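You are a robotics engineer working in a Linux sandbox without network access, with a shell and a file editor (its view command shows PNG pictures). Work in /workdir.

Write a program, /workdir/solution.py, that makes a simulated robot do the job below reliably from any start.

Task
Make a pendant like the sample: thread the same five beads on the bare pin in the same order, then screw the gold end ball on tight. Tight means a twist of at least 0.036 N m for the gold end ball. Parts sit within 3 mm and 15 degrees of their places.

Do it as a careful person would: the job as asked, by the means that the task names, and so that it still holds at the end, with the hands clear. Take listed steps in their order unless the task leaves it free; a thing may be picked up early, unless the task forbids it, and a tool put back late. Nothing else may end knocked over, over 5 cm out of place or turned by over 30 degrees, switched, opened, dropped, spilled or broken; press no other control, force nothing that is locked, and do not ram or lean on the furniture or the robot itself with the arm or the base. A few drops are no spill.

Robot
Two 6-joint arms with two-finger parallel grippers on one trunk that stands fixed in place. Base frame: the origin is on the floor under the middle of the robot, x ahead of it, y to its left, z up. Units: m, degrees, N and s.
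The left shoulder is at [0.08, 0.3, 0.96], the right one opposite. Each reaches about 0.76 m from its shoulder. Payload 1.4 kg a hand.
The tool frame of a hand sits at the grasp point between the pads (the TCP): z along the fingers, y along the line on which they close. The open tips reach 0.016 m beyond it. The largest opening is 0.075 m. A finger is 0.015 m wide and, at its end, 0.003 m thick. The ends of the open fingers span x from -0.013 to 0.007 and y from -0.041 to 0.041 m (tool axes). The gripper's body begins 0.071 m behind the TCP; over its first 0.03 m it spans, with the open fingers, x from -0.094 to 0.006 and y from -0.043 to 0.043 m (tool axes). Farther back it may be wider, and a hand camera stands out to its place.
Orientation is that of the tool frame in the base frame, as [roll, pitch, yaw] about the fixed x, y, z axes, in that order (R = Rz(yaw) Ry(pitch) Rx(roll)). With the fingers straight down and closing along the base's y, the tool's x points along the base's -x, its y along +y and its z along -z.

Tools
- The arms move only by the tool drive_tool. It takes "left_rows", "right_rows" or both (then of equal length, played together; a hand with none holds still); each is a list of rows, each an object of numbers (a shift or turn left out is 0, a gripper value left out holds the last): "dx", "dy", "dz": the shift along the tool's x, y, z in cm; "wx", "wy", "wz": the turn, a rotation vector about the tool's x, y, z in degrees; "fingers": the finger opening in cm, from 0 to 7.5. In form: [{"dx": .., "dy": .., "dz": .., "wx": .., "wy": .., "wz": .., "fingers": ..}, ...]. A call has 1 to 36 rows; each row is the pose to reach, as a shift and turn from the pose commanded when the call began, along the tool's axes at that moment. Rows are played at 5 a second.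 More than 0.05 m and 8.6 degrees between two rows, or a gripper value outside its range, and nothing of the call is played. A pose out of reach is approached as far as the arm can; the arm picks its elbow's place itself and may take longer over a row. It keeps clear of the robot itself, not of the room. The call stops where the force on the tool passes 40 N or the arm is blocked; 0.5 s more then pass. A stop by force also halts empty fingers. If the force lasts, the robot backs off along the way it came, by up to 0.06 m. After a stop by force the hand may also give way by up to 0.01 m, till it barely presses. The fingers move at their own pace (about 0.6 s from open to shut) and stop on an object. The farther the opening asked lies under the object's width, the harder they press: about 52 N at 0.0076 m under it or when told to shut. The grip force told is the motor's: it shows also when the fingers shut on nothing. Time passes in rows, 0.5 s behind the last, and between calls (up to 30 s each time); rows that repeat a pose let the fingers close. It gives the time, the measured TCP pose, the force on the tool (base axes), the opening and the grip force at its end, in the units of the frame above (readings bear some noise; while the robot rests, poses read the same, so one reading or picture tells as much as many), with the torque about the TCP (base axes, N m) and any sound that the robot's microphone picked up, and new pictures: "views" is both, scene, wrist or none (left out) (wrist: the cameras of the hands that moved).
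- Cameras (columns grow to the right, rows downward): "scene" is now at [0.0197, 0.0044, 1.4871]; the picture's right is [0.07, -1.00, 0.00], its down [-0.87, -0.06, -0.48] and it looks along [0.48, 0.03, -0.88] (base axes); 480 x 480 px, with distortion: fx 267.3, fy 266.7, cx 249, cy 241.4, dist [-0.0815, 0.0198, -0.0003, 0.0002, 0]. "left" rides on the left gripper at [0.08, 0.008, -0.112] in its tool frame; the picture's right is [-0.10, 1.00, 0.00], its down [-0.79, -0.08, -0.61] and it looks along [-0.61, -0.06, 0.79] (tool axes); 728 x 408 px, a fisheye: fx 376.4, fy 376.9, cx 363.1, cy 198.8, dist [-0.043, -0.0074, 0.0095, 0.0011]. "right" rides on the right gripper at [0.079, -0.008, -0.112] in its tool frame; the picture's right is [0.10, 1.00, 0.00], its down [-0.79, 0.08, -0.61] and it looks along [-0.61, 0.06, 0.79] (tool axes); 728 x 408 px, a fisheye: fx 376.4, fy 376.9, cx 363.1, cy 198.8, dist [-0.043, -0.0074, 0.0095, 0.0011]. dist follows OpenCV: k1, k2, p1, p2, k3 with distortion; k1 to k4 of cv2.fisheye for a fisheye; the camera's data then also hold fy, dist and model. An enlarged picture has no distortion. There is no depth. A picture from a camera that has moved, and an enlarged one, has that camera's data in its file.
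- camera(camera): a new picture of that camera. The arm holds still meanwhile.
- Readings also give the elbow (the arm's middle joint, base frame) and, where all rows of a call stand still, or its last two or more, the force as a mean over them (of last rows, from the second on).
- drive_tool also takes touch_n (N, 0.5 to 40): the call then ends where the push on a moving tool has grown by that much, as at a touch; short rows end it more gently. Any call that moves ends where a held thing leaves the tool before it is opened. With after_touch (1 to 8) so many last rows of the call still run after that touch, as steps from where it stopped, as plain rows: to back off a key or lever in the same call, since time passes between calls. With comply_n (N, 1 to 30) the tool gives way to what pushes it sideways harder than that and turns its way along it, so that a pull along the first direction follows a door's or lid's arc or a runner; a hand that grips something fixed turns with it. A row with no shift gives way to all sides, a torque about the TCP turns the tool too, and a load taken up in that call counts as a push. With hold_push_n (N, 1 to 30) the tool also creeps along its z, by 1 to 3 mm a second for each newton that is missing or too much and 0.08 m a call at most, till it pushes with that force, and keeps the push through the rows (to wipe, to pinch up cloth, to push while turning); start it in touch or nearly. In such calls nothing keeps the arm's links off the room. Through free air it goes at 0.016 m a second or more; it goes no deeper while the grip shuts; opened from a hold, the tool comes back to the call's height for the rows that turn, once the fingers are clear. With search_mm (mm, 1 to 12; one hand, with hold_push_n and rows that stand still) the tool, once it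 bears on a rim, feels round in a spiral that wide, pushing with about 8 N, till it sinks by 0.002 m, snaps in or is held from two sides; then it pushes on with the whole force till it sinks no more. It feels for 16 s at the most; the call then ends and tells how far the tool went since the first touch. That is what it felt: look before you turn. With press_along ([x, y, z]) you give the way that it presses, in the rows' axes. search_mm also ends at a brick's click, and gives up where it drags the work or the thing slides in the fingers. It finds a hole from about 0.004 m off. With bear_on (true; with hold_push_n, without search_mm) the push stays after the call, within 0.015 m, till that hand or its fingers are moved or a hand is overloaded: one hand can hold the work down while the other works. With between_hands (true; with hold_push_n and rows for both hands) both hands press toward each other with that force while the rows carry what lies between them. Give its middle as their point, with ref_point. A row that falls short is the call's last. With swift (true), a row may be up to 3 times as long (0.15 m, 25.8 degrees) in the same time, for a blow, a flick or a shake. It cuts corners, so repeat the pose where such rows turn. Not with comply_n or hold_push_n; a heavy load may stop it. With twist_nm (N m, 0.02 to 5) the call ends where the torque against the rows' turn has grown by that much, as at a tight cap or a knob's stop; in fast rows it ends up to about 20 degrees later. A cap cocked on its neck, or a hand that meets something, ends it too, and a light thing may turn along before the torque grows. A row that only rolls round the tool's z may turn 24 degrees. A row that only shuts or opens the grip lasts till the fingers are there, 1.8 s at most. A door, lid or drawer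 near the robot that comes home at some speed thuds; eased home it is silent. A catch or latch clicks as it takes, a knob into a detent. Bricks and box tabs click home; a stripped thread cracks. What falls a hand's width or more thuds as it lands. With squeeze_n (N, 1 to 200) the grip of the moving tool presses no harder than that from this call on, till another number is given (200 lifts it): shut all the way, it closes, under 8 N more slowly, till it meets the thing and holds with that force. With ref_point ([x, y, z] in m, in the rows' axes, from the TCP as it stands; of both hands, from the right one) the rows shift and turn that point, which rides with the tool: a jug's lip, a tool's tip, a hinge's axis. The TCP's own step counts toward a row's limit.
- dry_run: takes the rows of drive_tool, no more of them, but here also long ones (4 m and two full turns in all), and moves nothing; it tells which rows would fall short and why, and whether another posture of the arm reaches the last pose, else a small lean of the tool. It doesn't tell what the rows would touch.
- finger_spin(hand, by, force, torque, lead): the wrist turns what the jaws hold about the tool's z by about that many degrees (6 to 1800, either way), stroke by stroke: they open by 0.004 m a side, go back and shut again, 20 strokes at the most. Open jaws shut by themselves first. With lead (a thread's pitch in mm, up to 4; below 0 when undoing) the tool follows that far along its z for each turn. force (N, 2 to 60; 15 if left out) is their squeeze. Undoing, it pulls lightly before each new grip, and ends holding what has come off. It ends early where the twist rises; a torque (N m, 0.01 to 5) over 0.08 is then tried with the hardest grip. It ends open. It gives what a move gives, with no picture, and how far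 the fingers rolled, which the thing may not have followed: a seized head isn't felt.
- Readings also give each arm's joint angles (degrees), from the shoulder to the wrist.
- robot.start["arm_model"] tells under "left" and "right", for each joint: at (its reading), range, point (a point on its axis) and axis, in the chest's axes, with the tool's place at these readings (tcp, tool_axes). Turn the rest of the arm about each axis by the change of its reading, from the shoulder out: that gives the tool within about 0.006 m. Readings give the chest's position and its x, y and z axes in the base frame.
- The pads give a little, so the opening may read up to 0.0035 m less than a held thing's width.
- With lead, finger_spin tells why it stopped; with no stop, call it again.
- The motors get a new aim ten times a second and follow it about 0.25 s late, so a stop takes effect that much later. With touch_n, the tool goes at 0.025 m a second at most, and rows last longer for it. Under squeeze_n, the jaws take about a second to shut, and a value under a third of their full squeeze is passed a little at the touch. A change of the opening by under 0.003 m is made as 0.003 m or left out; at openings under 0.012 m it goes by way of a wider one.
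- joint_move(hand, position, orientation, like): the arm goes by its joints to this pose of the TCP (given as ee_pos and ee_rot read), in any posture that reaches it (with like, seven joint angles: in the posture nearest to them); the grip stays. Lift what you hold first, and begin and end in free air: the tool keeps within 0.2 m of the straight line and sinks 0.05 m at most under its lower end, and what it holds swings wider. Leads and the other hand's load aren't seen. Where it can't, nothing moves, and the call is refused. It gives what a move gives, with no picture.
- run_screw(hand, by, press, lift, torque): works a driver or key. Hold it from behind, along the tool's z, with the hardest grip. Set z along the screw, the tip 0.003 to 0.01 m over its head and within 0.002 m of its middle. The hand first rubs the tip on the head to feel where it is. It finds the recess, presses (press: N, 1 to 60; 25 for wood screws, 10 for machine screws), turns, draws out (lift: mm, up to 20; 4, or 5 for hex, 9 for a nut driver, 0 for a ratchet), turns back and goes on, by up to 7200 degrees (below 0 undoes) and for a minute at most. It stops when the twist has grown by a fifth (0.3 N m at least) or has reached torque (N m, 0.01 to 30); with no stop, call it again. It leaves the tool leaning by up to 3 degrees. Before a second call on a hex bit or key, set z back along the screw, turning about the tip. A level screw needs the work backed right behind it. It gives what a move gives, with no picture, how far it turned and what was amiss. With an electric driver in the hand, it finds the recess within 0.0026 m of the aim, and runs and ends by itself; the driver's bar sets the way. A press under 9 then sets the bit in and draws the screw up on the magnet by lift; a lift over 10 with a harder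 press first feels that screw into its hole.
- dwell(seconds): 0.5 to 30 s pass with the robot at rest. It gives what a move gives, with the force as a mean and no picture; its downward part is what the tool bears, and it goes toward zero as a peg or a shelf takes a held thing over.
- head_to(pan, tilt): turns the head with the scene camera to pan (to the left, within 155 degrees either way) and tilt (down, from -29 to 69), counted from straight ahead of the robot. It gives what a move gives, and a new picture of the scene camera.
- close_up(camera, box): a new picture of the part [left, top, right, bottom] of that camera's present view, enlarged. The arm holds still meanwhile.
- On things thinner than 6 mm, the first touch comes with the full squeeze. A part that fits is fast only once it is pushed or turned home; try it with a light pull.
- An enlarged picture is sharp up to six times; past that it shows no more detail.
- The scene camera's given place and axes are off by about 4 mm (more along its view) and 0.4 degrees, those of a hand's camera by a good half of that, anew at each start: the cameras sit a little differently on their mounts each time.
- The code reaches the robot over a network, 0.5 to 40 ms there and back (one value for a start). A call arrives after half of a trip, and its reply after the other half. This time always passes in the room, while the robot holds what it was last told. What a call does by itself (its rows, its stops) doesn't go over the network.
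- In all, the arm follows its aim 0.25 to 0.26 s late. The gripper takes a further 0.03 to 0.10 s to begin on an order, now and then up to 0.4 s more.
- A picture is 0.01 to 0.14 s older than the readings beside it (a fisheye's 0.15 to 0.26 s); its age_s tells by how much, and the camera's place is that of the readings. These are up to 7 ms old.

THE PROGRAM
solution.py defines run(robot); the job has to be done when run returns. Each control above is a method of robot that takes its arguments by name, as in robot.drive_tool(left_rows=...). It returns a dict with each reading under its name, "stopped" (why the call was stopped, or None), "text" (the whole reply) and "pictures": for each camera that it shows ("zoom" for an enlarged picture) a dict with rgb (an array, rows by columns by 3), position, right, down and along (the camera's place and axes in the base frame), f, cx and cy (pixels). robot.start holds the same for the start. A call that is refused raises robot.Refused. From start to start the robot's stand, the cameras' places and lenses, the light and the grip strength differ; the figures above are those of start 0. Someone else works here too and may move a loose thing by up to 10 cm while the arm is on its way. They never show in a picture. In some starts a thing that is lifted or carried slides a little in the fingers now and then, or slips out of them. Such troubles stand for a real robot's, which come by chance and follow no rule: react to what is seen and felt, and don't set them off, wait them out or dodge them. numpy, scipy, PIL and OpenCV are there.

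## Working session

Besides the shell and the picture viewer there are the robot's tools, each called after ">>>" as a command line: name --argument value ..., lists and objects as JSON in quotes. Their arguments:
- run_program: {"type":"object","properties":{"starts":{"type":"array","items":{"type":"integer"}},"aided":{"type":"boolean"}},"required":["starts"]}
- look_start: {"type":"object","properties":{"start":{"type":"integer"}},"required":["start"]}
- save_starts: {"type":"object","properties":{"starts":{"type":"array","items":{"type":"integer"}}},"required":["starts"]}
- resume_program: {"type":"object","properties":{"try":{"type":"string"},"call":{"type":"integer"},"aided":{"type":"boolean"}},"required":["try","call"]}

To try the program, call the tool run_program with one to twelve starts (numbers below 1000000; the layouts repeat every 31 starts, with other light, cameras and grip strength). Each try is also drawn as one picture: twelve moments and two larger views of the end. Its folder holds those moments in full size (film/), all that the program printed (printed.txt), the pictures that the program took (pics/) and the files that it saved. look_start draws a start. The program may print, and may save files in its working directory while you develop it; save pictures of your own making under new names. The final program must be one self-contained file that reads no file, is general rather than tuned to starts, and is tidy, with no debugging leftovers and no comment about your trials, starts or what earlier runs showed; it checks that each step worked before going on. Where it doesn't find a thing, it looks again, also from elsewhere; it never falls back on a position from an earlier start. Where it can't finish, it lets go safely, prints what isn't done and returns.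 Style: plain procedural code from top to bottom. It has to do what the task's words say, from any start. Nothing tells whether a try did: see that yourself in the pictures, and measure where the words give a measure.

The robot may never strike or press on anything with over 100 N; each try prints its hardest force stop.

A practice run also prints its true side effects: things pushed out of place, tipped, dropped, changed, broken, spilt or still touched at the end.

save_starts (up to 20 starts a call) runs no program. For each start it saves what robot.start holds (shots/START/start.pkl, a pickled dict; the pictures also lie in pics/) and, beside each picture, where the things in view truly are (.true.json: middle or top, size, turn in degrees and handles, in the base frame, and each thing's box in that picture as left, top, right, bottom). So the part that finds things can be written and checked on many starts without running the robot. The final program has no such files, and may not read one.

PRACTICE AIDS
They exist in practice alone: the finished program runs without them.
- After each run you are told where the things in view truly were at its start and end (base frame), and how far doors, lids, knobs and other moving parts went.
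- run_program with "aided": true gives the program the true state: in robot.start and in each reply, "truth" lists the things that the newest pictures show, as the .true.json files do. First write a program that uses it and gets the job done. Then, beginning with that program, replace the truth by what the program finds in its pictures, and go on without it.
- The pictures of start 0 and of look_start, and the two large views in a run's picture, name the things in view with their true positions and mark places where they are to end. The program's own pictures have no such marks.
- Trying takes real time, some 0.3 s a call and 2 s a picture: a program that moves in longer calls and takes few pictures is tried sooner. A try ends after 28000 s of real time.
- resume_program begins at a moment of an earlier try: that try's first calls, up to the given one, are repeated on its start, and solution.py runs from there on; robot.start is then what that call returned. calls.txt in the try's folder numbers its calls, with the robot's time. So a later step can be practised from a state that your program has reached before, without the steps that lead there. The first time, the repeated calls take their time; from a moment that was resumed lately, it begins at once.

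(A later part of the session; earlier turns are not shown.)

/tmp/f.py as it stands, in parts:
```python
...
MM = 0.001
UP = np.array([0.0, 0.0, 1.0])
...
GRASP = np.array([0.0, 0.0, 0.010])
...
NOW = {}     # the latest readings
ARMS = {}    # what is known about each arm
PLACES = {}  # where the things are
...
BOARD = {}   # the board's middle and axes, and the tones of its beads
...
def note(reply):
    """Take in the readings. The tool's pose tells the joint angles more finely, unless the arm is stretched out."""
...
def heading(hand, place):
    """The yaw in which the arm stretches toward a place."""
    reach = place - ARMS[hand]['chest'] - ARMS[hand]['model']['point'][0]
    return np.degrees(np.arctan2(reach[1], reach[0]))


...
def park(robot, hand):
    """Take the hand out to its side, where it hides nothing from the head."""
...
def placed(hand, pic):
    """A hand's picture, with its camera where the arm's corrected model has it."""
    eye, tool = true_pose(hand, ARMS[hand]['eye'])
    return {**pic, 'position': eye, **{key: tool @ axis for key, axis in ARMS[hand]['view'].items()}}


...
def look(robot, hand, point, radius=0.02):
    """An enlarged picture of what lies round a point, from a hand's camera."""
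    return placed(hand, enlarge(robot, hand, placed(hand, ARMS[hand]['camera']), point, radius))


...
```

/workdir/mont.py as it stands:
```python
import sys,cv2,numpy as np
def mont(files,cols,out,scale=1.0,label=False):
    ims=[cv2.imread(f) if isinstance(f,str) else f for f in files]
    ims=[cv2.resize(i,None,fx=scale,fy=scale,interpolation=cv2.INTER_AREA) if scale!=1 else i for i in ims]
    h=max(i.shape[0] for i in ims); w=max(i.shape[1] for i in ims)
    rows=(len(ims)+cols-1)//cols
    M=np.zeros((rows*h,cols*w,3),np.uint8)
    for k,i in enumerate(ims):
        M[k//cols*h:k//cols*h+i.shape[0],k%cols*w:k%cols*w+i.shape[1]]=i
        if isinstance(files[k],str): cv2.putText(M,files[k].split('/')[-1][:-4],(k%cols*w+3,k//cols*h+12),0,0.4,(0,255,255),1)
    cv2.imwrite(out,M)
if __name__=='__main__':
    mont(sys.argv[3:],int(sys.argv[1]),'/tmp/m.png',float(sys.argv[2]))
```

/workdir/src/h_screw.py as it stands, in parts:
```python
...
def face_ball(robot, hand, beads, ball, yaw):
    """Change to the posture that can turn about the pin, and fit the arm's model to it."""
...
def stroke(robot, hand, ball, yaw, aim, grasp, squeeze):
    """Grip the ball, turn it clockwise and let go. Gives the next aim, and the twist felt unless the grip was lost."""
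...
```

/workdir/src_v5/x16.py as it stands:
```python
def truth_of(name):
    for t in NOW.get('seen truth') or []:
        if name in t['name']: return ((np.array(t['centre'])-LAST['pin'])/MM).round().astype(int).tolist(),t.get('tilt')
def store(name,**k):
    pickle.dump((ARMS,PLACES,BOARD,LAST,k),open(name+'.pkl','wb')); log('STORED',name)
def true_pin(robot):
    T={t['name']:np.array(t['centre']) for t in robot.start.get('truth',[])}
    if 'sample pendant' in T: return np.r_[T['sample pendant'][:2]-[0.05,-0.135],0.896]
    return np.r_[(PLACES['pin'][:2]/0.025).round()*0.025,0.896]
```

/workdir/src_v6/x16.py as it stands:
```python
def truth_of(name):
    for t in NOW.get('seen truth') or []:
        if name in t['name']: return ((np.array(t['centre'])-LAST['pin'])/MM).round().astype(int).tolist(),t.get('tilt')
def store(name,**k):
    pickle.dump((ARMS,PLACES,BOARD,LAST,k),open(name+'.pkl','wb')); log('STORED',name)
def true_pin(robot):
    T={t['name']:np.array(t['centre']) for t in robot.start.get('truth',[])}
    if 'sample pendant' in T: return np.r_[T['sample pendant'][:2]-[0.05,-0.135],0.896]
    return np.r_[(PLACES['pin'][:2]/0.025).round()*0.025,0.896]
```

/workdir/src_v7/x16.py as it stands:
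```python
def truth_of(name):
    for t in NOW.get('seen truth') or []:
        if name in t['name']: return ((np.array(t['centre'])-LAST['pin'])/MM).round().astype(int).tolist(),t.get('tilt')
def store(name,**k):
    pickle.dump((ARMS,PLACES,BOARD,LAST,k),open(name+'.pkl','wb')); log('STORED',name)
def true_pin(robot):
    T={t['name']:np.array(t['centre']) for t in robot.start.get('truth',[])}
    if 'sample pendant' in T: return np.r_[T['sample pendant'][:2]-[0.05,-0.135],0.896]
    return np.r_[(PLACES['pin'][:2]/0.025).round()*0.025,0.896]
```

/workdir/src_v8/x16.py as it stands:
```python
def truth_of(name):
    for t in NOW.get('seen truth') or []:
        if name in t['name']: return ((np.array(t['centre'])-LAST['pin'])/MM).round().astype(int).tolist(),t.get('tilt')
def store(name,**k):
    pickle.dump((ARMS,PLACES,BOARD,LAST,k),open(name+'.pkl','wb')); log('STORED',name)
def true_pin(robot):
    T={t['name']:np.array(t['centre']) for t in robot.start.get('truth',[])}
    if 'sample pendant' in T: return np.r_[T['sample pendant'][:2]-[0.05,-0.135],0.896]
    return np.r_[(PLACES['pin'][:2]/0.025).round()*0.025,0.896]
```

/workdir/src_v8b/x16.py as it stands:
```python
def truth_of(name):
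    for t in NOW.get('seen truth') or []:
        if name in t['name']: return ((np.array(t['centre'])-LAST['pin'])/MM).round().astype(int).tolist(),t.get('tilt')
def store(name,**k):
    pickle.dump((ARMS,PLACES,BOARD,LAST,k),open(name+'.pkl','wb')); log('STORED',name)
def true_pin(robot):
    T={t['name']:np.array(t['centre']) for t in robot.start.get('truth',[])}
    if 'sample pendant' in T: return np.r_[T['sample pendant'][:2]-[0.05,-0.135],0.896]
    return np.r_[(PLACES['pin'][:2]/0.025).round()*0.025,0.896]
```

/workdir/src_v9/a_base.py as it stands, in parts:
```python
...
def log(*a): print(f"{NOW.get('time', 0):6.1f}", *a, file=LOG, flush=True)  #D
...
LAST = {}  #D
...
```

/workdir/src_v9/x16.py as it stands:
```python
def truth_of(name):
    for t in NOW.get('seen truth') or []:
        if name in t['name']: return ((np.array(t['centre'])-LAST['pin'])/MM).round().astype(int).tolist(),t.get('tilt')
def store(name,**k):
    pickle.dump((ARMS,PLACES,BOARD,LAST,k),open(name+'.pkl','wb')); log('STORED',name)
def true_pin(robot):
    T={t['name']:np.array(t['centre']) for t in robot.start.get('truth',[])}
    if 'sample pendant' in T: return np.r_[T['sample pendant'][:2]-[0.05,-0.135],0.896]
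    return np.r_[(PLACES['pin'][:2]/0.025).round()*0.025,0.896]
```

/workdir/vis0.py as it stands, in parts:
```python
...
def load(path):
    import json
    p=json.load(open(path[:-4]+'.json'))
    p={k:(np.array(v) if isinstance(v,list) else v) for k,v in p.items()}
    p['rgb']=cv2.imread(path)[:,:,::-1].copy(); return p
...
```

```bash
cd /workdir; for d in runs/055_*; do echo $d; grep -E " pendant " $d/dbg.txt | cut -c10- | tr '\n' ';'; echo;  grep -h "STROKE" $d/dbg.txt | awk '{printf "%s ",$4}'; echo; done; grep -E "gap|pick gold|gripped|RESULT gold" runs/055_start951734/dbg.txt | tail -12 | cut -c1-200; grep -E "   ball" runs/055_start951734/dbg.txt | awk 'NR<14' | cut -c1-160; python3 - <<'E'
from mont import mont
import glob,cv2
mont([cv2.imread(f) for d in sorted(glob.glob('runs/055_*')) for f in sorted(glob.glob(d+'/d*pendant.jpg'))[::2]],5,'/tmp/m.png',1)
E
```

```text
runs/055_start124012
 pendant 0.48 [11.07 -3.29 -0.4 ]; pendant 0.35 [1.24 0.93 5.28]; pendant 0.49 [ 2.7   4.2  -0.08]; pendant 0.4 [ 0.91 -0.61  2.59];
0.042 0.048 0.05 0.035 0.053 0.042 0.05 0.03 0.02 0.042 0.038 0.055 0.05 0.048 0.035 0.058 0.045 0.048 0.08 0.102 0.143 
runs/055_start217013
 pendant 0.42 [ 2.74 -1.22  2.71]; pendant 0.45 [-1.24 -1.55  5.4 ]; pendant 0.51 [-1.5   0.9  -0.01]; pendant 0.47 [-1.22 -0.3   2.66];
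0.02 0.04 0.028 0.032 0.038 0.023 0.038 0.032 0.03 0.04 0.048 0.045 0.038 0.042 0.028 0.032 0.035 0.035 0.078 0.14 0.095 
runs/055_start714256
 pendant 0.45 [2.74 1.52 2.77]; pendant 0.45 [-0.6   2.4  -0.02]; pendant 0.46 [-0.91  1.52  2.72]; pendant 0.45 [-0.3  -1.8  -0.01];
0.055 0.04 0.038 0.042 0.038 0.053 0.04 0.04 0.045 0.042 0.053 0.03 0.045 0.06 0.042 0.012 0.05 0.025 0.073 0.123 0.13 
runs/055_start868060
 pendant 0.39 [ 9.14 -2.06 -2.91]; pendant 0.48 [-1.83  1.22  2.66]; pendant 0.44 [ 0.3   3.6  -0.04]; pendant 0.42 [-0.6 -0.3 -0. ];
0.048 0.042 0.068 0.032 0.04 0.04 0.02 0.052 0.048 0.02 0.02 0.035 0.05 0.055 0.025 0.028 0.032 0.055 0.098 0.053 0.17 0.145 
runs/055_start951734
 pendant 0.46 [5.18 2.44 2.74]; pendant 0.45 [2.13 2.44 2.7 ]; pendant 0.47 [ 0.3  1.2 -0. ]; pendant 0.43 [-0.  -0.3 -0. ];
0.022 0.028 0.028 0.015 0.038 0.025 0.05 0.042 0.02 0.032 0.025 0.022 0.023 0.03 0.032 0.015 0.018 0.022 0.095 0.06 0.115 0.04 0.032 0.148 0.143 
 344.2   gap 8.5 off [-1.31  0.74] lag -1.6 holder 0.75 [ 0.77 -0.62] held [ 0.63 -0.    9.95] 0.66 size -0.7 ([3, 0, 16], 0)
 347.2   gap 9.1 off [-0.21 -0.53] lag -1.0 holder 0.74 [ 0.91 -2.05] held [ 0.67 -0.02  9.97] 0.65 size -0.8 ([1, 1, 17], 0)
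 348.6   gap 7.4 off [ 0.19 -0.21] lag 4.4 holder 0.71 [ 0.81 -2.35] held [ 0.67 -0.02  9.97] 0.64 size -0.8 ([1, 0, 16], 1)
 349.9   gap 1.6 off [0.18 0.93] lag 1.6 holder 0.7 [ 0.54 -2.02] held [ 0.67 -0.02  9.97] 0.65 size -0.7 ([0, -1, 11], 2)
 351.2   gap 1.0 off [0.36 0.71] lag 4.0 holder 0.76 [ 0.04 -1.2 ] held [0.63 0.   9.95] 0.64 size 0.0 ([0, -1, 10], 2)
 352.6   gap -3.0 off [0.47 0.86] lag 3.0 holder 0.71 [-0.13 -1.3 ] held [0.63 0.   9.95] 0.65 size 0.0 ([-1, -1, 6], 3)
 354.0   gap -6.4 off [1.21 1.58] lag 2.7 holder 0.68 [ 0.68 -0.95] held [ 0.66 -0.08  9.96] 0.63 size -0.7 ([0, -1, 2], 1)
 355.3   gap -6.3 off [0.81 1.07] lag 5.8 holder 0.73 [ 0.34 -1.48] held [ 0.64 -0.03  9.95] 0.63 size -0.7 ([0, -1, 2], 1)
 356.6   gap -6.8 off [0.03 0.7 ] lag 8.3 holder 0.68 [ 0.75 -2.06] held [0.66 0.01 9.97] 0.63 size -0.7 ([0, -1, 2], 1)
 357.9   gap -7.1 off [-2.01  1.09] lag 11.0 holder 0.76 [ 0.23 -1.28] held [ 0.68 -0.06  9.97] 0.65 size -0.8 ([2, -1, 2], 2)
 359.2   gap -7.2 off [-2.19  1.2 ] lag 13.8 holder 0.75 [ 0.24 -1.38] held [ 0.65 -0.04  9.96] 0.66 size -0.8 ([3, -1, 2], 2)
 363.4 RESULT gold ([0, 0, 2], 0) tone 0.0 0.77 [-0.57 -1.02]
 373.0    ball 0.39 [-0.39 -0.58 -4.63] ([0, 0, 2], 0) ([0, 0, -39], 0)
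 378.5    ball 0.49 [-0.58 -1.02 -4.48] ([0, 0, 2], 0) ([0, 0, -39], 0)
 385.2    ball 0.45 [-0.12  0.73  1.59] ([0, 0, 2], 0) ([0, 0, -39], 0)
 390.4    ball 0.38 [-0.36  0.41 -1.35] ([0, 0, 2], 0) ([0, 0, -39], 0)
 395.8    ball 0.44 [-0.59  1.32 -1.29] ([0, 0, 2], 0) ([0, 0, -39], 0)
 398.4    ball 0.46 [-0.81  2.03  1.57] ([0, 0, 2], 0) ([0, 0, -39], 0)
 414.2    ball 0.45 [-1.41  1.91  1.58] ([0, 0, 2], 0) ([0, 0, -39], 0)
 416.9    ball 0.43 [-0.78  1.34 -2.89] ([0, 0, 2], 0) ([0, 0, -39], 0)
 419.6    ball 0.44 [-0.28  1.81  0.05] ([0, 0, 2], 0) ([0, 0, -39], 0)
 422.2    ball 0.45 [-0.91  1.55 -1.45] ([0, 0, 2], 0) ([0, 0, -39], 0)
 438.0    ball 0.43 [-1.7   1.71 -1.45] ([0, 0, 2], 0) ([0, 0, -39], 0)
 440.7    ball 0.44 [-1.1   1.37 -2.92] ([0, 0, 2], 0) ([0, 0, -39], 0)
 456.5    ball 0.43 [-0.36  1.92 -2.93] ([0, 0, 2], 0) ([0, 0, -39], 0)
```

View /tmp/m.png

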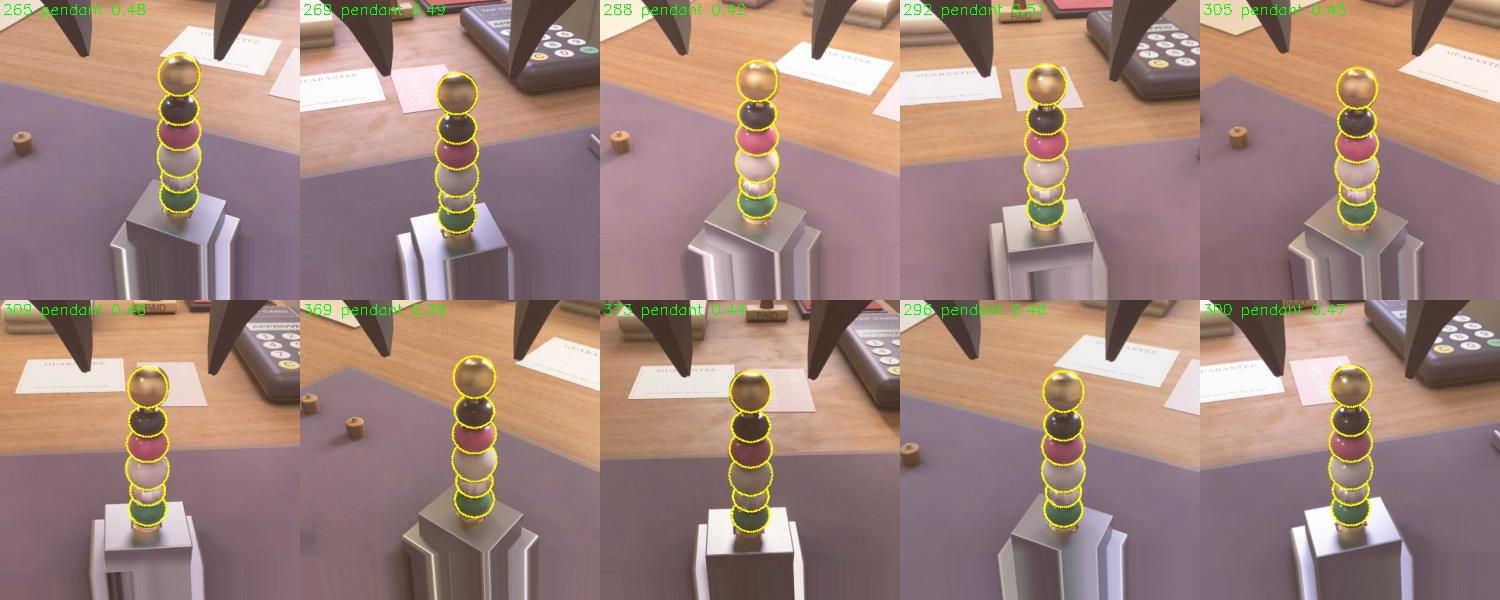

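```bash
cd /workdir; for s in 951734 868060; do grep -E "twist|   ball|fingers right 0 " runs/055_start$s/dbg.txt | tail -n $([ $s = 951734 ] && echo 34 || echo 22) | cut -c1-170; echo; done; python3 - <<'E'
import json,glob
f=sorted(glob.glob('/workdir/shots/*/pics/*scene*.true.json'))[0]
print([t for t in json.load(open(f)) if 'gold' in t['name'] or 'bare' in t['name']] if isinstance(json.load(open(f)),list) else str(json.load(open(f)))[:800])
E
```

```text
 674.5    fingers right 0 0.0127 25.4  []
 680.6 twist 25 [0.0, 0.03, 0.02, 0.02] [-2.2, -0.7, 1.8] [ 1.78 -0.27 -2.44]
 688.1    ball 0.45 [-0.4   3.61 -1.48] ([0, 0, 0], 0) ([0, 0, -39], 0)
 689.9    fingers right 0 0.0129 25.4  []
 696.0 twist 25 [0.02, -0.01, 0.03, 0.05] [-2.3, -0.7, 1.0] [ 1.23 -0.9  -2.5 ]
 703.5    ball 0.43 [-0.75  3.84 -1.52] ([0, 0, 0], 0) ([0, 0, -39], 0)
 705.5    fingers right 0 0.0127 25.3  []
 711.7 twist 25 [0.06, 0.12, 0.09, 0.11] [-2.7, -1.9, 2.3] [-0.06  0.36 -2.19]
 719.1    ball 0.45 [-0.12  3.84 -1.53] ([0, 0, -1], 0) ([0, 0, -39], 0)
 721.8    ball 0.43 [-1.2   3.56 -0.05] ([0, 0, -1], 0) ([0, 0, -39], 0)
 724.5    ball 0.43 [ 0.48  3.89 -1.49] ([0, 0, -1], 0) ([0, 0, -39], 0)
 727.1    ball 0.44 [-0.12  3.73 -1.49] ([0, 0, -1], 0) ([0, 0, -39], 0)
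 729.2    fingers right 0 0.0127 25.1  []
 735.4 twist 25 [0.08, 0.03, 0.05, 0.08] [-2.8, -1.0, 0.7] [-0.85  0.48 -4.07]
 742.8    ball 0.43 [-0.23  3.92 -1.49] ([0, 0, -1], 0) ([0, 0, -39], 0)
 744.9    fingers right 0 0.0129 24.0  []
 751.0 twist 25 [0.14, 0.1, 0.08, 0.14] [-1.3, -0.3, 0.0] [ 4.22 -0.98 -1.69]
 758.4    ball 0.44 [-0.8   3.36 -0.04] ([0, 0, -1], 0) ([0, 0, -39], 0)
 761.1    ball 0.43 [ 0.28  3.92 -1.48] ([0, 0, -1], 0) ([0, 0, -39], 0)
 763.8    ball 0.43 [-0.    3.72 -1.53] ([0, 0, -1], 0) ([0, 0, -39], 0)
 765.8    fingers right 0 0.0129 23.9  []
 772.0 twist 25 [0.09, 0.04, 0.02, 0.01] [-2.7, -2.2, 0.1] [-0.86  0.93 -3.71]
 779.4    ball 0.42 [-0.71  3.4  -1.5 ] ([0, 0, -1], 0) ([0, 0, -39], 0)
 782.1    ball 0.42 [ 0.31  3.88 -2.96] ([0, 0, -1], 0) ([0, 0, -39], 0)
 783.9    fingers right 0 0.0129 24.7  []
 790.1 twist 25 [0.04, 0.0, 0.04, 0.05] [-3.0, -2.7, 0.5] [-0.32 -0.02 -3.79]
 797.5    ball 0.43 [-0.59  3.72 -1.52] ([0, 0, -1], 0) ([0, 0, -39], 0)
 799.5    fingers right 0 0.0129 25.3  []
 805.7 twist 25 [0.15, 0.16, 0.13, 0.15] [-1.8, -1.6, 1.3] [ 4.03  0.08 -0.7 ]
 812.9    ball 0.42 [-0.59  3.72 -1.54] ([0, 0, -1], 0) ([0, 0, -39], 0)
 815.6    ball 0.43 [-0.51  3.92 -1.51] ([0, 0, -1], 0) ([0, 0, -39], 0)
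 818.2    ball 0.44 [-0.79  3.33 -1.49] ([0, 0, -1], 0) ([0, 0, -39], 0)
 820.1    fingers right 0 0.0129 23.1  []
 826.2 twist 25 [0.1, 0.19, 0.15, 0.13] [-1.5, -1.1, -0.2] [ 1.34  0.32 -4.34]

 789.9    ball 0.46 [-0.32  2.12 -0.02] ([0, 0, 0], 0) ([0, 0, -39], 0)
 791.8    fingers right 0 0.0127 18.1  []
 798.0 twist 25 [0.07, 0.04, 0.07, 0.04] [-3.1, -2.7, 0.0] [-0.12 -0.56 -3.49]
 805.4    ball 0.42 [-0.6   2.32 -0.02] ([0, 0, 0], 0) ([0, 0, -39], 0)
 807.5    fingers right 0 0.013 22.6  []
 813.7 twist 25 [0.07, 0.13, 0.1, 0.09] [-2.6, -2.7, -1.1] [-3.09 -0.31 -4.5 ]
 822.0    ball 0.44 [-0.53  2.46  1.45] ([0, 0, -1], 0) ([0, 0, -39], 0)
 824.7    ball 0.44 [-0.28  2.24 -0.02] ([0, 0, -1], 0) ([0, 0, -39], 0)
 826.6    fingers right 0 0.0129 17.8  []
 832.8 twist 25 [0.07, 0.06, 0.03, 0.05] [-1.0, -1.6, 0.1] [-3.04 -0.17 -5.54]
 840.2    ball 0.43 [ 0.48  4.04 -0.06] ([0, 0, -1], 0) ([0, 0, -39], 0)
 842.9    ball 0.43 [-0.32  3.64 -0.05] ([0, 0, -1], 0) ([0, 0, -39], 0)
 845.6    ball 0.43 [-0.52  3.36 -0.04] ([0, 0, -1], 0) ([0, 0, -39], 0)
 848.3    ball 0.43 [ 0.36  3.76 -1.5 ] ([0, 0, -1], 0) ([0, 0, -39], 0)
 850.1    fingers right 0 0.0127 18.9  []
 856.3 twist 25 [0.17, 0.13, 0.23, 0.15] [-1.7, -3.2, 0.6] [-1.51  0.23 -2.98]
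 864.2    ball 0.43 [ 0.08  3.6  -0.04] ([0, 0, -1], 0) ([0, 0, -39], 0)
 866.9    ball 0.44 [0.08 2.13 1.55] ([0, 0, -1], 0) ([0, 0, -39], 0)
 869.6    ball 0.42 [-0.6   3.12 -0.03] ([0, 0, -1], 0) ([0, 0, -39], 0)
 872.3    ball 0.42 [ 0.2   3.68 -0.05] ([0, 0, -1], 0) ([0, 0, -39], 0)
 874.4    fingers right 0 0.0127 18.7  []
 881.1 twist 25 [0.18, 0.13, 0.18, 0.09] [-0.9, -3.0, -0.6] [ 4.29  0.37 -2.3 ]

{'time_s': 0.0, 'things': [{'name': 'green glass bead', 'centre': [0.455, 0.11, 0.824], 'size': [0.016, 0.015, 0.011], 'yaw': -90.0, 'tilt': 0, 'foot_top_z': [0.819, 0.83]}, {'name': 'fluted silver bead', 'centre': [0.375, -0.11, 0.823], 'size': [0.015, 0.014, 0.009], 'yaw': -90.0, 'tilt': 0, 'foot_top_z': [0.819, 0.828]}, {'name': 'white pearl bead', 'centre': [0.38, 0.155, 0.825], 'size': [0.017, 0.016, 0.013], 'yaw': -90.0, 'tilt': 0, 'foot_top_z': [0.819, 0.832], 'box': [203, 237, 209, 243]}, {'name': 'pink glass bead', 'centre': [0.455, 0.155, 0.824], 'size': [0.016, 0.015, 0.011], 'yaw': -90.0, 'tilt': 0, 'foot_top_z': [0.819, 0.83]}, {'name': 'black glass bead', 'centre': [0.38, 0.065, 0.823], 'size': [0.014, 0.013, 0.009], 'yaw': -90.0, 'tilt': 0, 'foot_top_z': [0.819, 0.828]}, {'n
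```

```bash
cd /workdir; cat src/x20.py src/x17.py | cut -c1-220; ls runs/055_start951734/*.pkl; grep -n "STORED" runs/055_start951734/dbg.txt; grep -E " 36[0-9]\.[0-9] s" runs/055_start951734/calls.txt; grep -n "STORED" runs/055_start868060/dbg.txt
```

```text
OFF=dict(green=(30,110),pink=(30,155),blue=(-45,110),red=(-50,-65),white=(-45,155),gold=(-50,-155),silver=(-50,-110),black=(-45,65))
class Old: pass
def run(robot):
    old=Old(); old.start=pickle.load(open('/workdir/shots/341009/start.pkl','rb'))
    wake(old); note(robot.start); note(robot.dwell(seconds=0.5))
    for arm in ARMS.values(): arm['aim']=arm['q']; arm['parked']=True
    LAST['pin']=np.array([0.425,0,0.896]); BOARD['tones']={}
    for hand in OTHER:
        set_fingers(robot,hand,0.034); log(calibrate_mount(robot,hand))
    BOARD['toward sample']=np.array([0.05,-0.135,0])
    survey(robot)
    for n,o in OFF.items(): STANDS[n]=np.r_[np.array(o)*MM,STAND_TOP+half_height(n)-HOLDER_HEIGHT-HOLDER_TO_TIP]@BOARD['axes']
    threaded=['green','silver','white','pink']
    survey(robot,['blue','red','gold','black'],['black'])
    log(PLACES)
    bring(robot,'left')
    was=PLACES.pop('black'); seek(robot,'left','black'); log('SEEK',was/MM,PLACES['black']/MM)
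    add_part(robot,'black',threaded)
    park(robot,'left')
def run(robot):
    prepare(robot); order=read_sample(robot); LAST['pin']=true_pin(robot)
    names=order+['gold','blue','red']
    for hand in reversed(dict.fromkeys(map(hand_for, names))): bring(robot, hand)
    for k,name in enumerate(names):
        try:
            hand=hand_for(name); bring(robot,hand); pick(robot,hand,name); o=HELD['origin']
            share=(0.3,0.55,0.0)[k%3]
            if share: rise(robot,hand); glide(robot,hand,[above(o+(PLACES['pin']-o)*share*[1,1,0])])
            at=true_pose(hand)[0]
            set_fingers(robot,hand,0.03); HELD.clear(); robot.dwell(seconds=2); rise(robot,hand)
            r=robot.camera(camera='scene'); NOW['seen truth']=r['truth']+robot.camera(camera=hand)['truth']
            print(name,'from',((at-LAST['pin'])/MM).round().tolist(),'to',truth_of(name))
        except Trouble as t: print(name,t)
    for h in OTHER: park(robot,h)
    store('dropped')
    survey(robot,SHAPES,[])
runs/055_start951734/placed.pkl
170: 363.4 STORED placed
255 360.9 s drive_tool
256 363.4 s drive_tool
257 363.4 s close_up
258 369.4 s drive_tool
213: 479.8 STORED placed
```

```bash
cd /workdir; cat > src/x22.py <<'E'
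def yaw_of(name):
    for t in NOW.get('seen truth') or []:
        if name in t['name']: return t.get('yaw'),t.get('tilt'),round(t['centre'][2]*1000)
def run(robot):
    A,P,B,L,k=pickle.load(open('/workdir/runs/055_start951734/placed.pkl','rb'))
    ARMS.update(A); PLACES.update(P); BOARD.update(B); LAST.update(L); hand=k['hand']
    note(robot.dwell(seconds=0.5))
    beads=['green','silver','white','pink','black']
    ball = PLACES['pin'] + 1 * MM * UP
    yaw = heading(hand, ball)
    face_ball(robot, hand, beads, ball, yaw)
    aim, grasp = ball, GRASP
    log('YAW',yaw_of('gold'),yaw_of('black'),yaw_of('bare'))
    for n in range(30):
        aim, twist = stroke(robot, hand, ball, yaw, aim, grasp, 10 if n < 4 else 25)
        pic=look(robot,hand,ball)
        log('YAW',n,twist and round(twist,3),yaw_of('gold'),yaw_of('black'),yaw_of('pink'),yaw_of('bare'))
    park(robot,hand)
E
./mk.sh x16.py x22.py
```

```text
(no output)
```

>>> resume_program --try "055_start951734" --call 257 --aided true

```text
start 951734: the program ran to its end; ended at 902 s after 346 calls; force stops 0; side effects: none; picture: runs/056_start951734/film.png
truly, at the start (base frame, m): green glass bead middle [0.455, -0.04, 0.824], turned -90.0 degrees; fluted silver bead middle [0.375, -0.26, 0.823], turned -90.0 degrees; white pearl bead middle [0.38, 0.005, 0.825], turned -90.0 degrees; pink glass bead middle [0.455, 0.005, 0.824], turned -90.0 degrees; black glass bead middle [0.38, -0.085, 0.823], turned -90.0 degrees; gold end ball middle [0.375, -0.305, 0.826], turned -90.0 degrees; sample pendant middle [0.475, -0.285, 0.861], turned -90.0 degrees; red glass bead middle [0.375, -0.215, 0.823], turned -90.0 degrees; bare pendant pin middle [0.425, -0.15, 0.857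], turned -90.0 degrees; bead board middle [0.425, -0.15, 0.816], turned -90.0 degrees; terminal zero key middle [0.601, -0.3, 0.827], slid to -0.0 (shut 0.0, open 0.002); terminal enter key middle [0.601, -0.324, 0.827], slid to -0.0 (shut 0.0, open 0.002); terminal clear key middle [0.601, -0.276, 0.827], slid to -0.0 (shut 0.0, open 0.002); terminal eight key middle [0.622, -0.3, 0.827], slid to -0.0 (shut 0.0, open 0.002); terminal nine key middle [0.622, -0.324, 0.827], slid to -0.0 (shut 0.0, open 0.002); terminal seven key middle [0.622, -0.276, 0.827], slid to -0.0 (shut 0.0, open 0.002)
truly, at the end (base frame, m): green glass bead middle [0.427, -0.149, 0.841], turned -96.0 degrees; fluted silver bead middle [0.426, -0.15, 0.851], turned -88.0 degrees; white pearl bead middle [0.426, -0.15, 0.862], turned -124.0 degrees; pink glass bead middle [0.426, -0.15, 0.874], turned -124.0 degrees; black glass bead middle [0.426, -0.15, 0.884], turned -124.0 degrees; gold end ball middle [0.426, -0.15, 0.895], turned 7.0 degrees; sample pendant middle [0.476, -0.285, 0.861], turned -90.0 degrees; red glass bead middle [0.376, -0.215, 0.823], turned -90.0 degrees; bare pendant pin middle [0.426, -0.15, 0.857], turned -92.0 degrees; bead board middle [0.426, -0.15, 0.816], turned -90.0 degrees; terminal enter key middle [0.601, -0.324, 0.827], slid to -0.0 (shut 0.0, open 0.002); terminal zero key middle [0.601, -0.3, 0.827], slid to -0.0 (shut 0.0, open 0.002); terminal clear key middle [0.601, -0.276, 0.827], slid to -0.0 (shut 0.0, open 0.002); terminal nine key middle [0.622, -0.324, 0.827], slid to -0.0 (shut 0.0, open 0.002); terminal eight key middle [0.622, -0.3, 0.827], slid to -0.0 (shut 0.0, open 0.002); terminal seven key middle [0.622, -0.276, 0.827], slid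 to -0.0 (shut 0.0, open 0.002)
truly, parts that move: terminal zero key slides from 0 (shut) to 2 (open) mm: -0 at the start, -0 to -0 on the way, -0 at the end; terminal enter key slides from 0 (shut) to 2 (open) mm: -0 at the start, -0 to -0 on the way, -0 at the end; terminal clear key slides from 0 (shut) to 2 (open) mm: -0 at the start, -0 to -0 on the way, -0 at the end; terminal eight key slides from 0 (shut) to 2 (open) mm: -0 at the start, -0 to -0 on the way, -0 at the end; terminal nine key slides from 0 (shut) to 2 (open) mm: -0 at the start, -0 to -0 on the way, -0 at the end; terminal seven key slides from 0 (shut) to 2 (open) mm: -0 at the start, -0 to -0 on the way, -0 at the end; packing drawer slides from 0 (shut) to 280 (open) mm: 0 at the start, 0 to 0 on the way, 0 at the end; pink ring box lid turns from 0 (shut) to 100 (open) degrees: -0 at the start, -0 to -0 on the way, -0 at the end
```

```bash
cd /workdir; grep -E "YAW|twist" runs/056_start951734/dbg.txt | cut -c8-150 | paste - - | cut -c1-220
```

```text
YAW (-70.0, 0, 898) (-99.0, 0, 884) (-90.0, 0, 857)	twist 10 [0.0, 0.01, 0.04, 0.02] [-3.1, -1.4, 1.8] [1.63 0.96 1.02]
YAW 0 0.018 (-148.0, 0, 898) (-99.0, 0, 884) (-101.0, 0, 874) (-90.0, 0, 857)	twist 10 [0.05, -0.01, 0.02, 0.01] [0.4, -0.6, 1.4] [ 1.93  1.   -0.34]
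YAW 1 0.017 (137.0, 0, 898) (-99.0, 0, 884) (-101.0, 0, 874) (-90.0, 0, 857)	twist 10 [0.05, 0.01, 0.0, 0.05] [-2.1, -1.5, -0.2] [-0.01  1.04 -2.45]
YAW 2 0.028 (56.0, 0, 898) (-99.0, 0, 884) (-101.0, 0, 874) (-90.0, 0, 857)	twist 10 [0.06, 0.03, 0.04, 0.03] [-2.1, -0.5, 0.5] [ 1.27  0.28 -0.61]
YAW 3 0.04 (-24.0, 0, 898) (-99.0, 0, 884) (-101.0, 0, 874) (-90.0, 0, 857)	twist 25 [0.03, 0.04, 0.0, 0.01] [-2.2, -2.2, 0.3] [ 1.02  0.42 -0.52]
YAW 4 0.02 (-103.0, 0, 898) (-99.0, 0, 884) (-101.0, 0, 874) (-90.0, 0, 857)	twist 25 [0.04, 0.04, 0.02, 0.01] [-3.5, -0.6, 1.5] [ 0.73 -0.54 -0.24]
YAW 5 0.028 (178.0, 0, 897) (-99.0, 0, 884) (-101.0, 0, 874) (-90.0, 0, 857)	twist 25 [0.02, 0.0, 0.03, 0.01] [-1.8, -1.5, 0.4] [-1.09  0.64 -2.43]
YAW 6 0.015 (99.0, 0, 897) (-99.0, 0, 884) (-101.0, 0, 874) (-90.0, 0, 857)	twist 25 [0.02, 0.05, -0.01, 0.06] [-1.5, -1.6, 0.3] [ 0.38  0.52 -1.96]
YAW 7 0.03 (19.0, 0, 897) (-99.0, 0, 884) (-101.0, 0, 874) (-90.0, 0, 857)	twist 25 [0.03, 0.03, 0.07, 0.02] [-2.0, -1.8, 0.1] [ 1.28  0.11 -0.02]
YAW 8 0.038 (-60.0, 0, 897) (-99.0, 0, 884) (-101.0, 0, 874) (-90.0, 0, 857)	twist 25 [0.01, 0.05, 0.03, 0.02] [-2.4, -2.3, 0.3] [ 0.45 -0.12 -2.2 ]
YAW 9 0.028 (-139.0, 0, 897) (-100.0, 0, 884) (-101.0, 0, 874) (-90.0, 0, 857)	twist 25 [0.02, 0.01, 0.04, 0.06] [-2.0, -2.0, 0.1] [ 0.58  1.05 -1.67]
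YAW 10 0.032 (141.0, 0, 897) (-100.0, 0, 884) (-101.0, 0, 874) (-90.0, 0, 857)	twist 25 [0.02, 0.06, 0.03, 0.01] [-2.5, -1.4, 2.2] [ 0.76  0.23 -0.24]
YAW 11 0.03 (61.0, 0, 896) (-100.0, 0, 884) (-101.0, 0, 874) (-90.0, 0, 857)	twist 25 [0.06, 0.06, 0.04, 0.02] [-2.4, -2.5, 1.0] [ 0.16  0.03 -1.32]
YAW 12 0.045 (-19.0, 0, 896) (-100.0, 0, 884) (-101.0, 0, 874) (-90.0, 0, 857)	twist 25 [0.02, 0.03, 0.05, 0.0] [-1.6, -1.0, 1.6] [ 0.47 -0.24 -0.63]
YAW 13 0.025 (-98.0, 0, 896) (-100.0, 0, 884) (-101.0, 0, 874) (-90.0, 0, 857)	twist 25 [0.01, 0.02, 0.03, 0.06] [-2.1, -1.5, 1.4] [-0.23  0.58 -2.39]
YAW 14 0.03 (-177.0, 0, 896) (-100.0, 0, 884) (-101.0, 0, 874) (-90.0, 0, 857)	twist 25 [0.0, -0.02, 0.02, 0.01] [-1.9, -1.4, -0.2] [ 0.81  0.16 -1.98]
YAW 15 0.002 (103.0, 0, 896) (-100.0, 0, 884) (-101.0, 0, 874) (-90.0, 0, 857)	twist 25 [0.04, 0.01, 0.03, 0.01] [-1.5, -1.5, 0.6] [ 0.26  0.53 -2.63]
YAW 16 0.022 (24.0, 0, 896) (-100.0, 0, 884) (-101.0, 0, 874) (-90.0, 0, 857)	twist 25 [0.02, 0.06, 0.04, 0.04] [-1.1, -2.4, 1.5] [ 0.26  0.6  -2.52]
YAW 17 0.04 (-56.0, 0, 896) (-101.0, 0, 884) (-102.0, 0, 874) (-90.0, 0, 857)	twist 25 [0.02, 0.07, 0.11, 0.08] [-2.4, -1.9, 1.0] [-2.55  1.12 -2.83]
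YAW 18 0.07 (-130.0, 0, 895) (-106.0, 0, 884) (-106.0, 0, 874) (-92.0, 0, 857)	twist 25 [0.15, 0.1, 0.07, 0.06] [-1.8, -0.8, 0.4] [ 0.99  0.97 -3.34]
YAW 19 0.095 (179.0, 0, 895) (-108.0, 0, 884) (-108.0, 0, 874) (-91.0, 0, 857)	twist 25 [0.03, 0.05, 0.21, 0.09] [-2.8, -1.7, 0.1] [-2.57  1.72 -3.09]
YAW 20 0.095 (129.0, 0, 895) (-110.0, 0, 884) (-110.0, 0, 874) (-90.0, 0, 857)	twist 25 [0.12, 0.06, 0.11, 0.15] [-2.6, -1.7, -0.1] [-2.27  0.8  -3.05]
YAW 21 0.11 (98.0, 0, 895) (-114.0, 0, 884) (-113.0, 0, 874) (-92.0, 0, 857)	twist 25 [0.12, 0.06, 0.16, 0.09] [-2.3, -1.9, 1.0] [-1.03  1.78 -3.47]
YAW 22 0.107 (84.0, 0, 895) (-114.0, 0, 884) (-113.0, 0, 874) (-90.0, 0, 857)	twist 25 [0.14, -0.01, 0.15, 0.05] [-2.0, -1.3, 0.1] [-0.52  0.66 -3.67]
YAW 23 0.082 (13.0, 0, 895) (-121.0, 0, 884) (-120.0, 0, 874) (-92.0, 0, 857)	twist 25 [0.08, 0.15, 0.1, 0.18] [-2.0, -2.1, 0.9] [ 3.84  0.48 -1.75]
YAW 24 0.128 (13.0, 0, 895) (-121.0, 0, 884) (-120.0, 0, 874) (-92.0, 0, 857)	twist 25 [0.1, 0.16, 0.13, 0.17] [-0.7, -1.2, 0.1] [ 2.5   0.79 -3.68]
YAW 25 0.14 (7.0, 0, 895) (-124.0, 0, 884) (-123.0, 0, 874) (-92.0, 0, 857)	twist 25 [0.08, 0.19, 0.12, 0.14] [-3.1, -2.4, 0.6] [-0.35  1.62 -3.  ]
YAW 26 0.132 (7.0, 0, 895) (-124.0, 0, 884) (-123.0, 0, 874) (-92.0, 0, 857)	twist 25 [0.12, 0.17, 0.12, 0.19] [-3.8, -2.0, 1.1] [-1.59  1.96 -4.94]
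YAW 27 0.15 (7.0, 0, 895) (-124.0, 0, 884) (-124.0, 0, 874) (-92.0, 0, 857)	twist 25 [0.1, 0.17, 0.14, 0.14] [-2.6, -2.4, 1.1] [ 2.33  1.42 -1.35]
YAW 28 0.138 (7.0, 0, 895) (-124.0, 0, 884) (-124.0, 0, 874) (-92.0, 0, 857)	twist 25 [0.1, 0.17, 0.1, 0.08] [-0.3, -1.1, 0.0] [ 2.25  0.47 -3.51]
YAW 29 0.112 (7.0, 0, 895) (-124.0, 0, 884) (-124.0, 0, 874) (-92.0, 0, 857)	
```

```bash
cd /workdir
ls -d runs/02[1-3]_*; for d in runs/023_*; do ls $d | grep -v jpg | tr '\n' ' '; echo; done; d=$(ls -d runs/023_* | head -1); tail -45 $d/solution.py | cut -c1-200; grep -h -i -E "stroke|twist|yaw" $d/printed.txt $d/dbg.txt 2>/dev/null | tail -32 | cut -c1-170
```

```text
runs/021_start7
runs/022_start7
runs/023_start7
calls.txt dbg.txt film film.png pics printed.txt solution.py stroke0.pkl stroke1.pkl stroke10.pkl stroke11.pkl stroke12.pkl stroke2.pkl stroke3.pkl stroke4.pkl stroke5.pkl stroke6.pkl stroke7.pkl stroke8.pkl stroke9.pkl 
SNAPS=[]
def see(robot,hand):
    r=robot.camera(camera=hand); NOW['truth']=r.get('truth',[]); keep('full',r['pictures'][hand]['rgb'][:,:,::-1])
def prepare(robot):
    wake(robot); truth_places(robot)
    for hand in OTHER:
        p,R=true_pose(hand)
        travel(robot,hand,[(p+0.09*UP,R)],opening=0.034)
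        calibrate_mount(robot,hand)

def store(name,**k):
    pickle.dump((ARMS,PLACES,k),open(name+'.pkl','wb')); log('STORED',name)
def by_truth(robot,hand,name,target,tol=0.6):
    for k in range(8):
        see(robot,hand); miss=target-tru(name)
        log('  truth miss',miss/MM,NOW[hand+'_wrist_force'])
        if np.abs(miss[:2]).max()<tol*MM and abs(miss[2])<1.5*MM: return
        creep_to(robot,hand,true_pose(hand)[0]+miss*0.8,0.5*MM,1*MM,tries=3)
def restore(robot,path):
    a,p,k=pickle.load(open(path,'rb')); ARMS.update(a); PLACES.update(p); NOW.update(robot.start); 
    return k
def state(robot,hand):
    see(robot,hand)
    return [(t['name'][:4],((np.array(t['centre'])-PLACES['pin'])/MM).round().tolist(),t.get('yaw'),t.get('tilt')) for t in NOW['truth'] if 'gold' in t['name'] or 'bare' in t['name']]

def run(robot):
    restore(robot,'/workdir/runs/022_start7/stroke11.pkl')
    note(robot.dwell(seconds=0.5))
    hand='right'; ball=PLACES['pin']+0.0*UP
    az=heading(hand,ball)
    for k,sq in enumerate((6,6,6,6,6,6,6,10,10,15,20,30,50)):
        travel(robot,hand,[(ball,attitude(az+40))],opening=0.026)
        creep_to(robot,hand,ball,1*MM,2*MM,tries=3)
        set_fingers(robot,hand,0,squeeze_n=sq)
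        log('before',k,sq,state(robot,hand),(true_pose(hand)[0]-ball)/MM,NOW[hand+'_wrist_force'],NOW[hand+'_moment'])
        for dy in (20,0,-20,-40):
            R=attitude(az+dy); P=ball-0.006*UP
            poses=line(aimed_pose(hand),(P,R),0.003)
            play(robot,hand,path_through(hand,poses+poses[-1:]*3))
            snd=[l for l in NOW['text'].split('\n') if 'sound' in l or 'hear' in l]
            log('  at',dy,state(robot,hand),(true_pose(hand)[0]-ball)/MM,NOW[hand+'_wrist_force'],NOW[hand+'_moment'],NOW[hand+'_finger_force'],snd)
        if k==0: log(NOW['text'])
        set_fingers(robot,hand,0.026)
        log('after',k,state(robot,hand))
        store(f'stroke{k}')
 271.4 STORED stroke0
 289.1 STORED stroke1
 306.6 STORED stroke2
 324.2 STORED stroke3
 341.7 STORED stroke4
 359.3 STORED stroke5
 376.9 STORED stroke6
 395.6 STORED stroke7
 414.2 STORED stroke8
 431.5 STORED stroke9
 449.1 STORED stroke10
 466.0 STORED stroke11
 482.7 STORED stroke12
```

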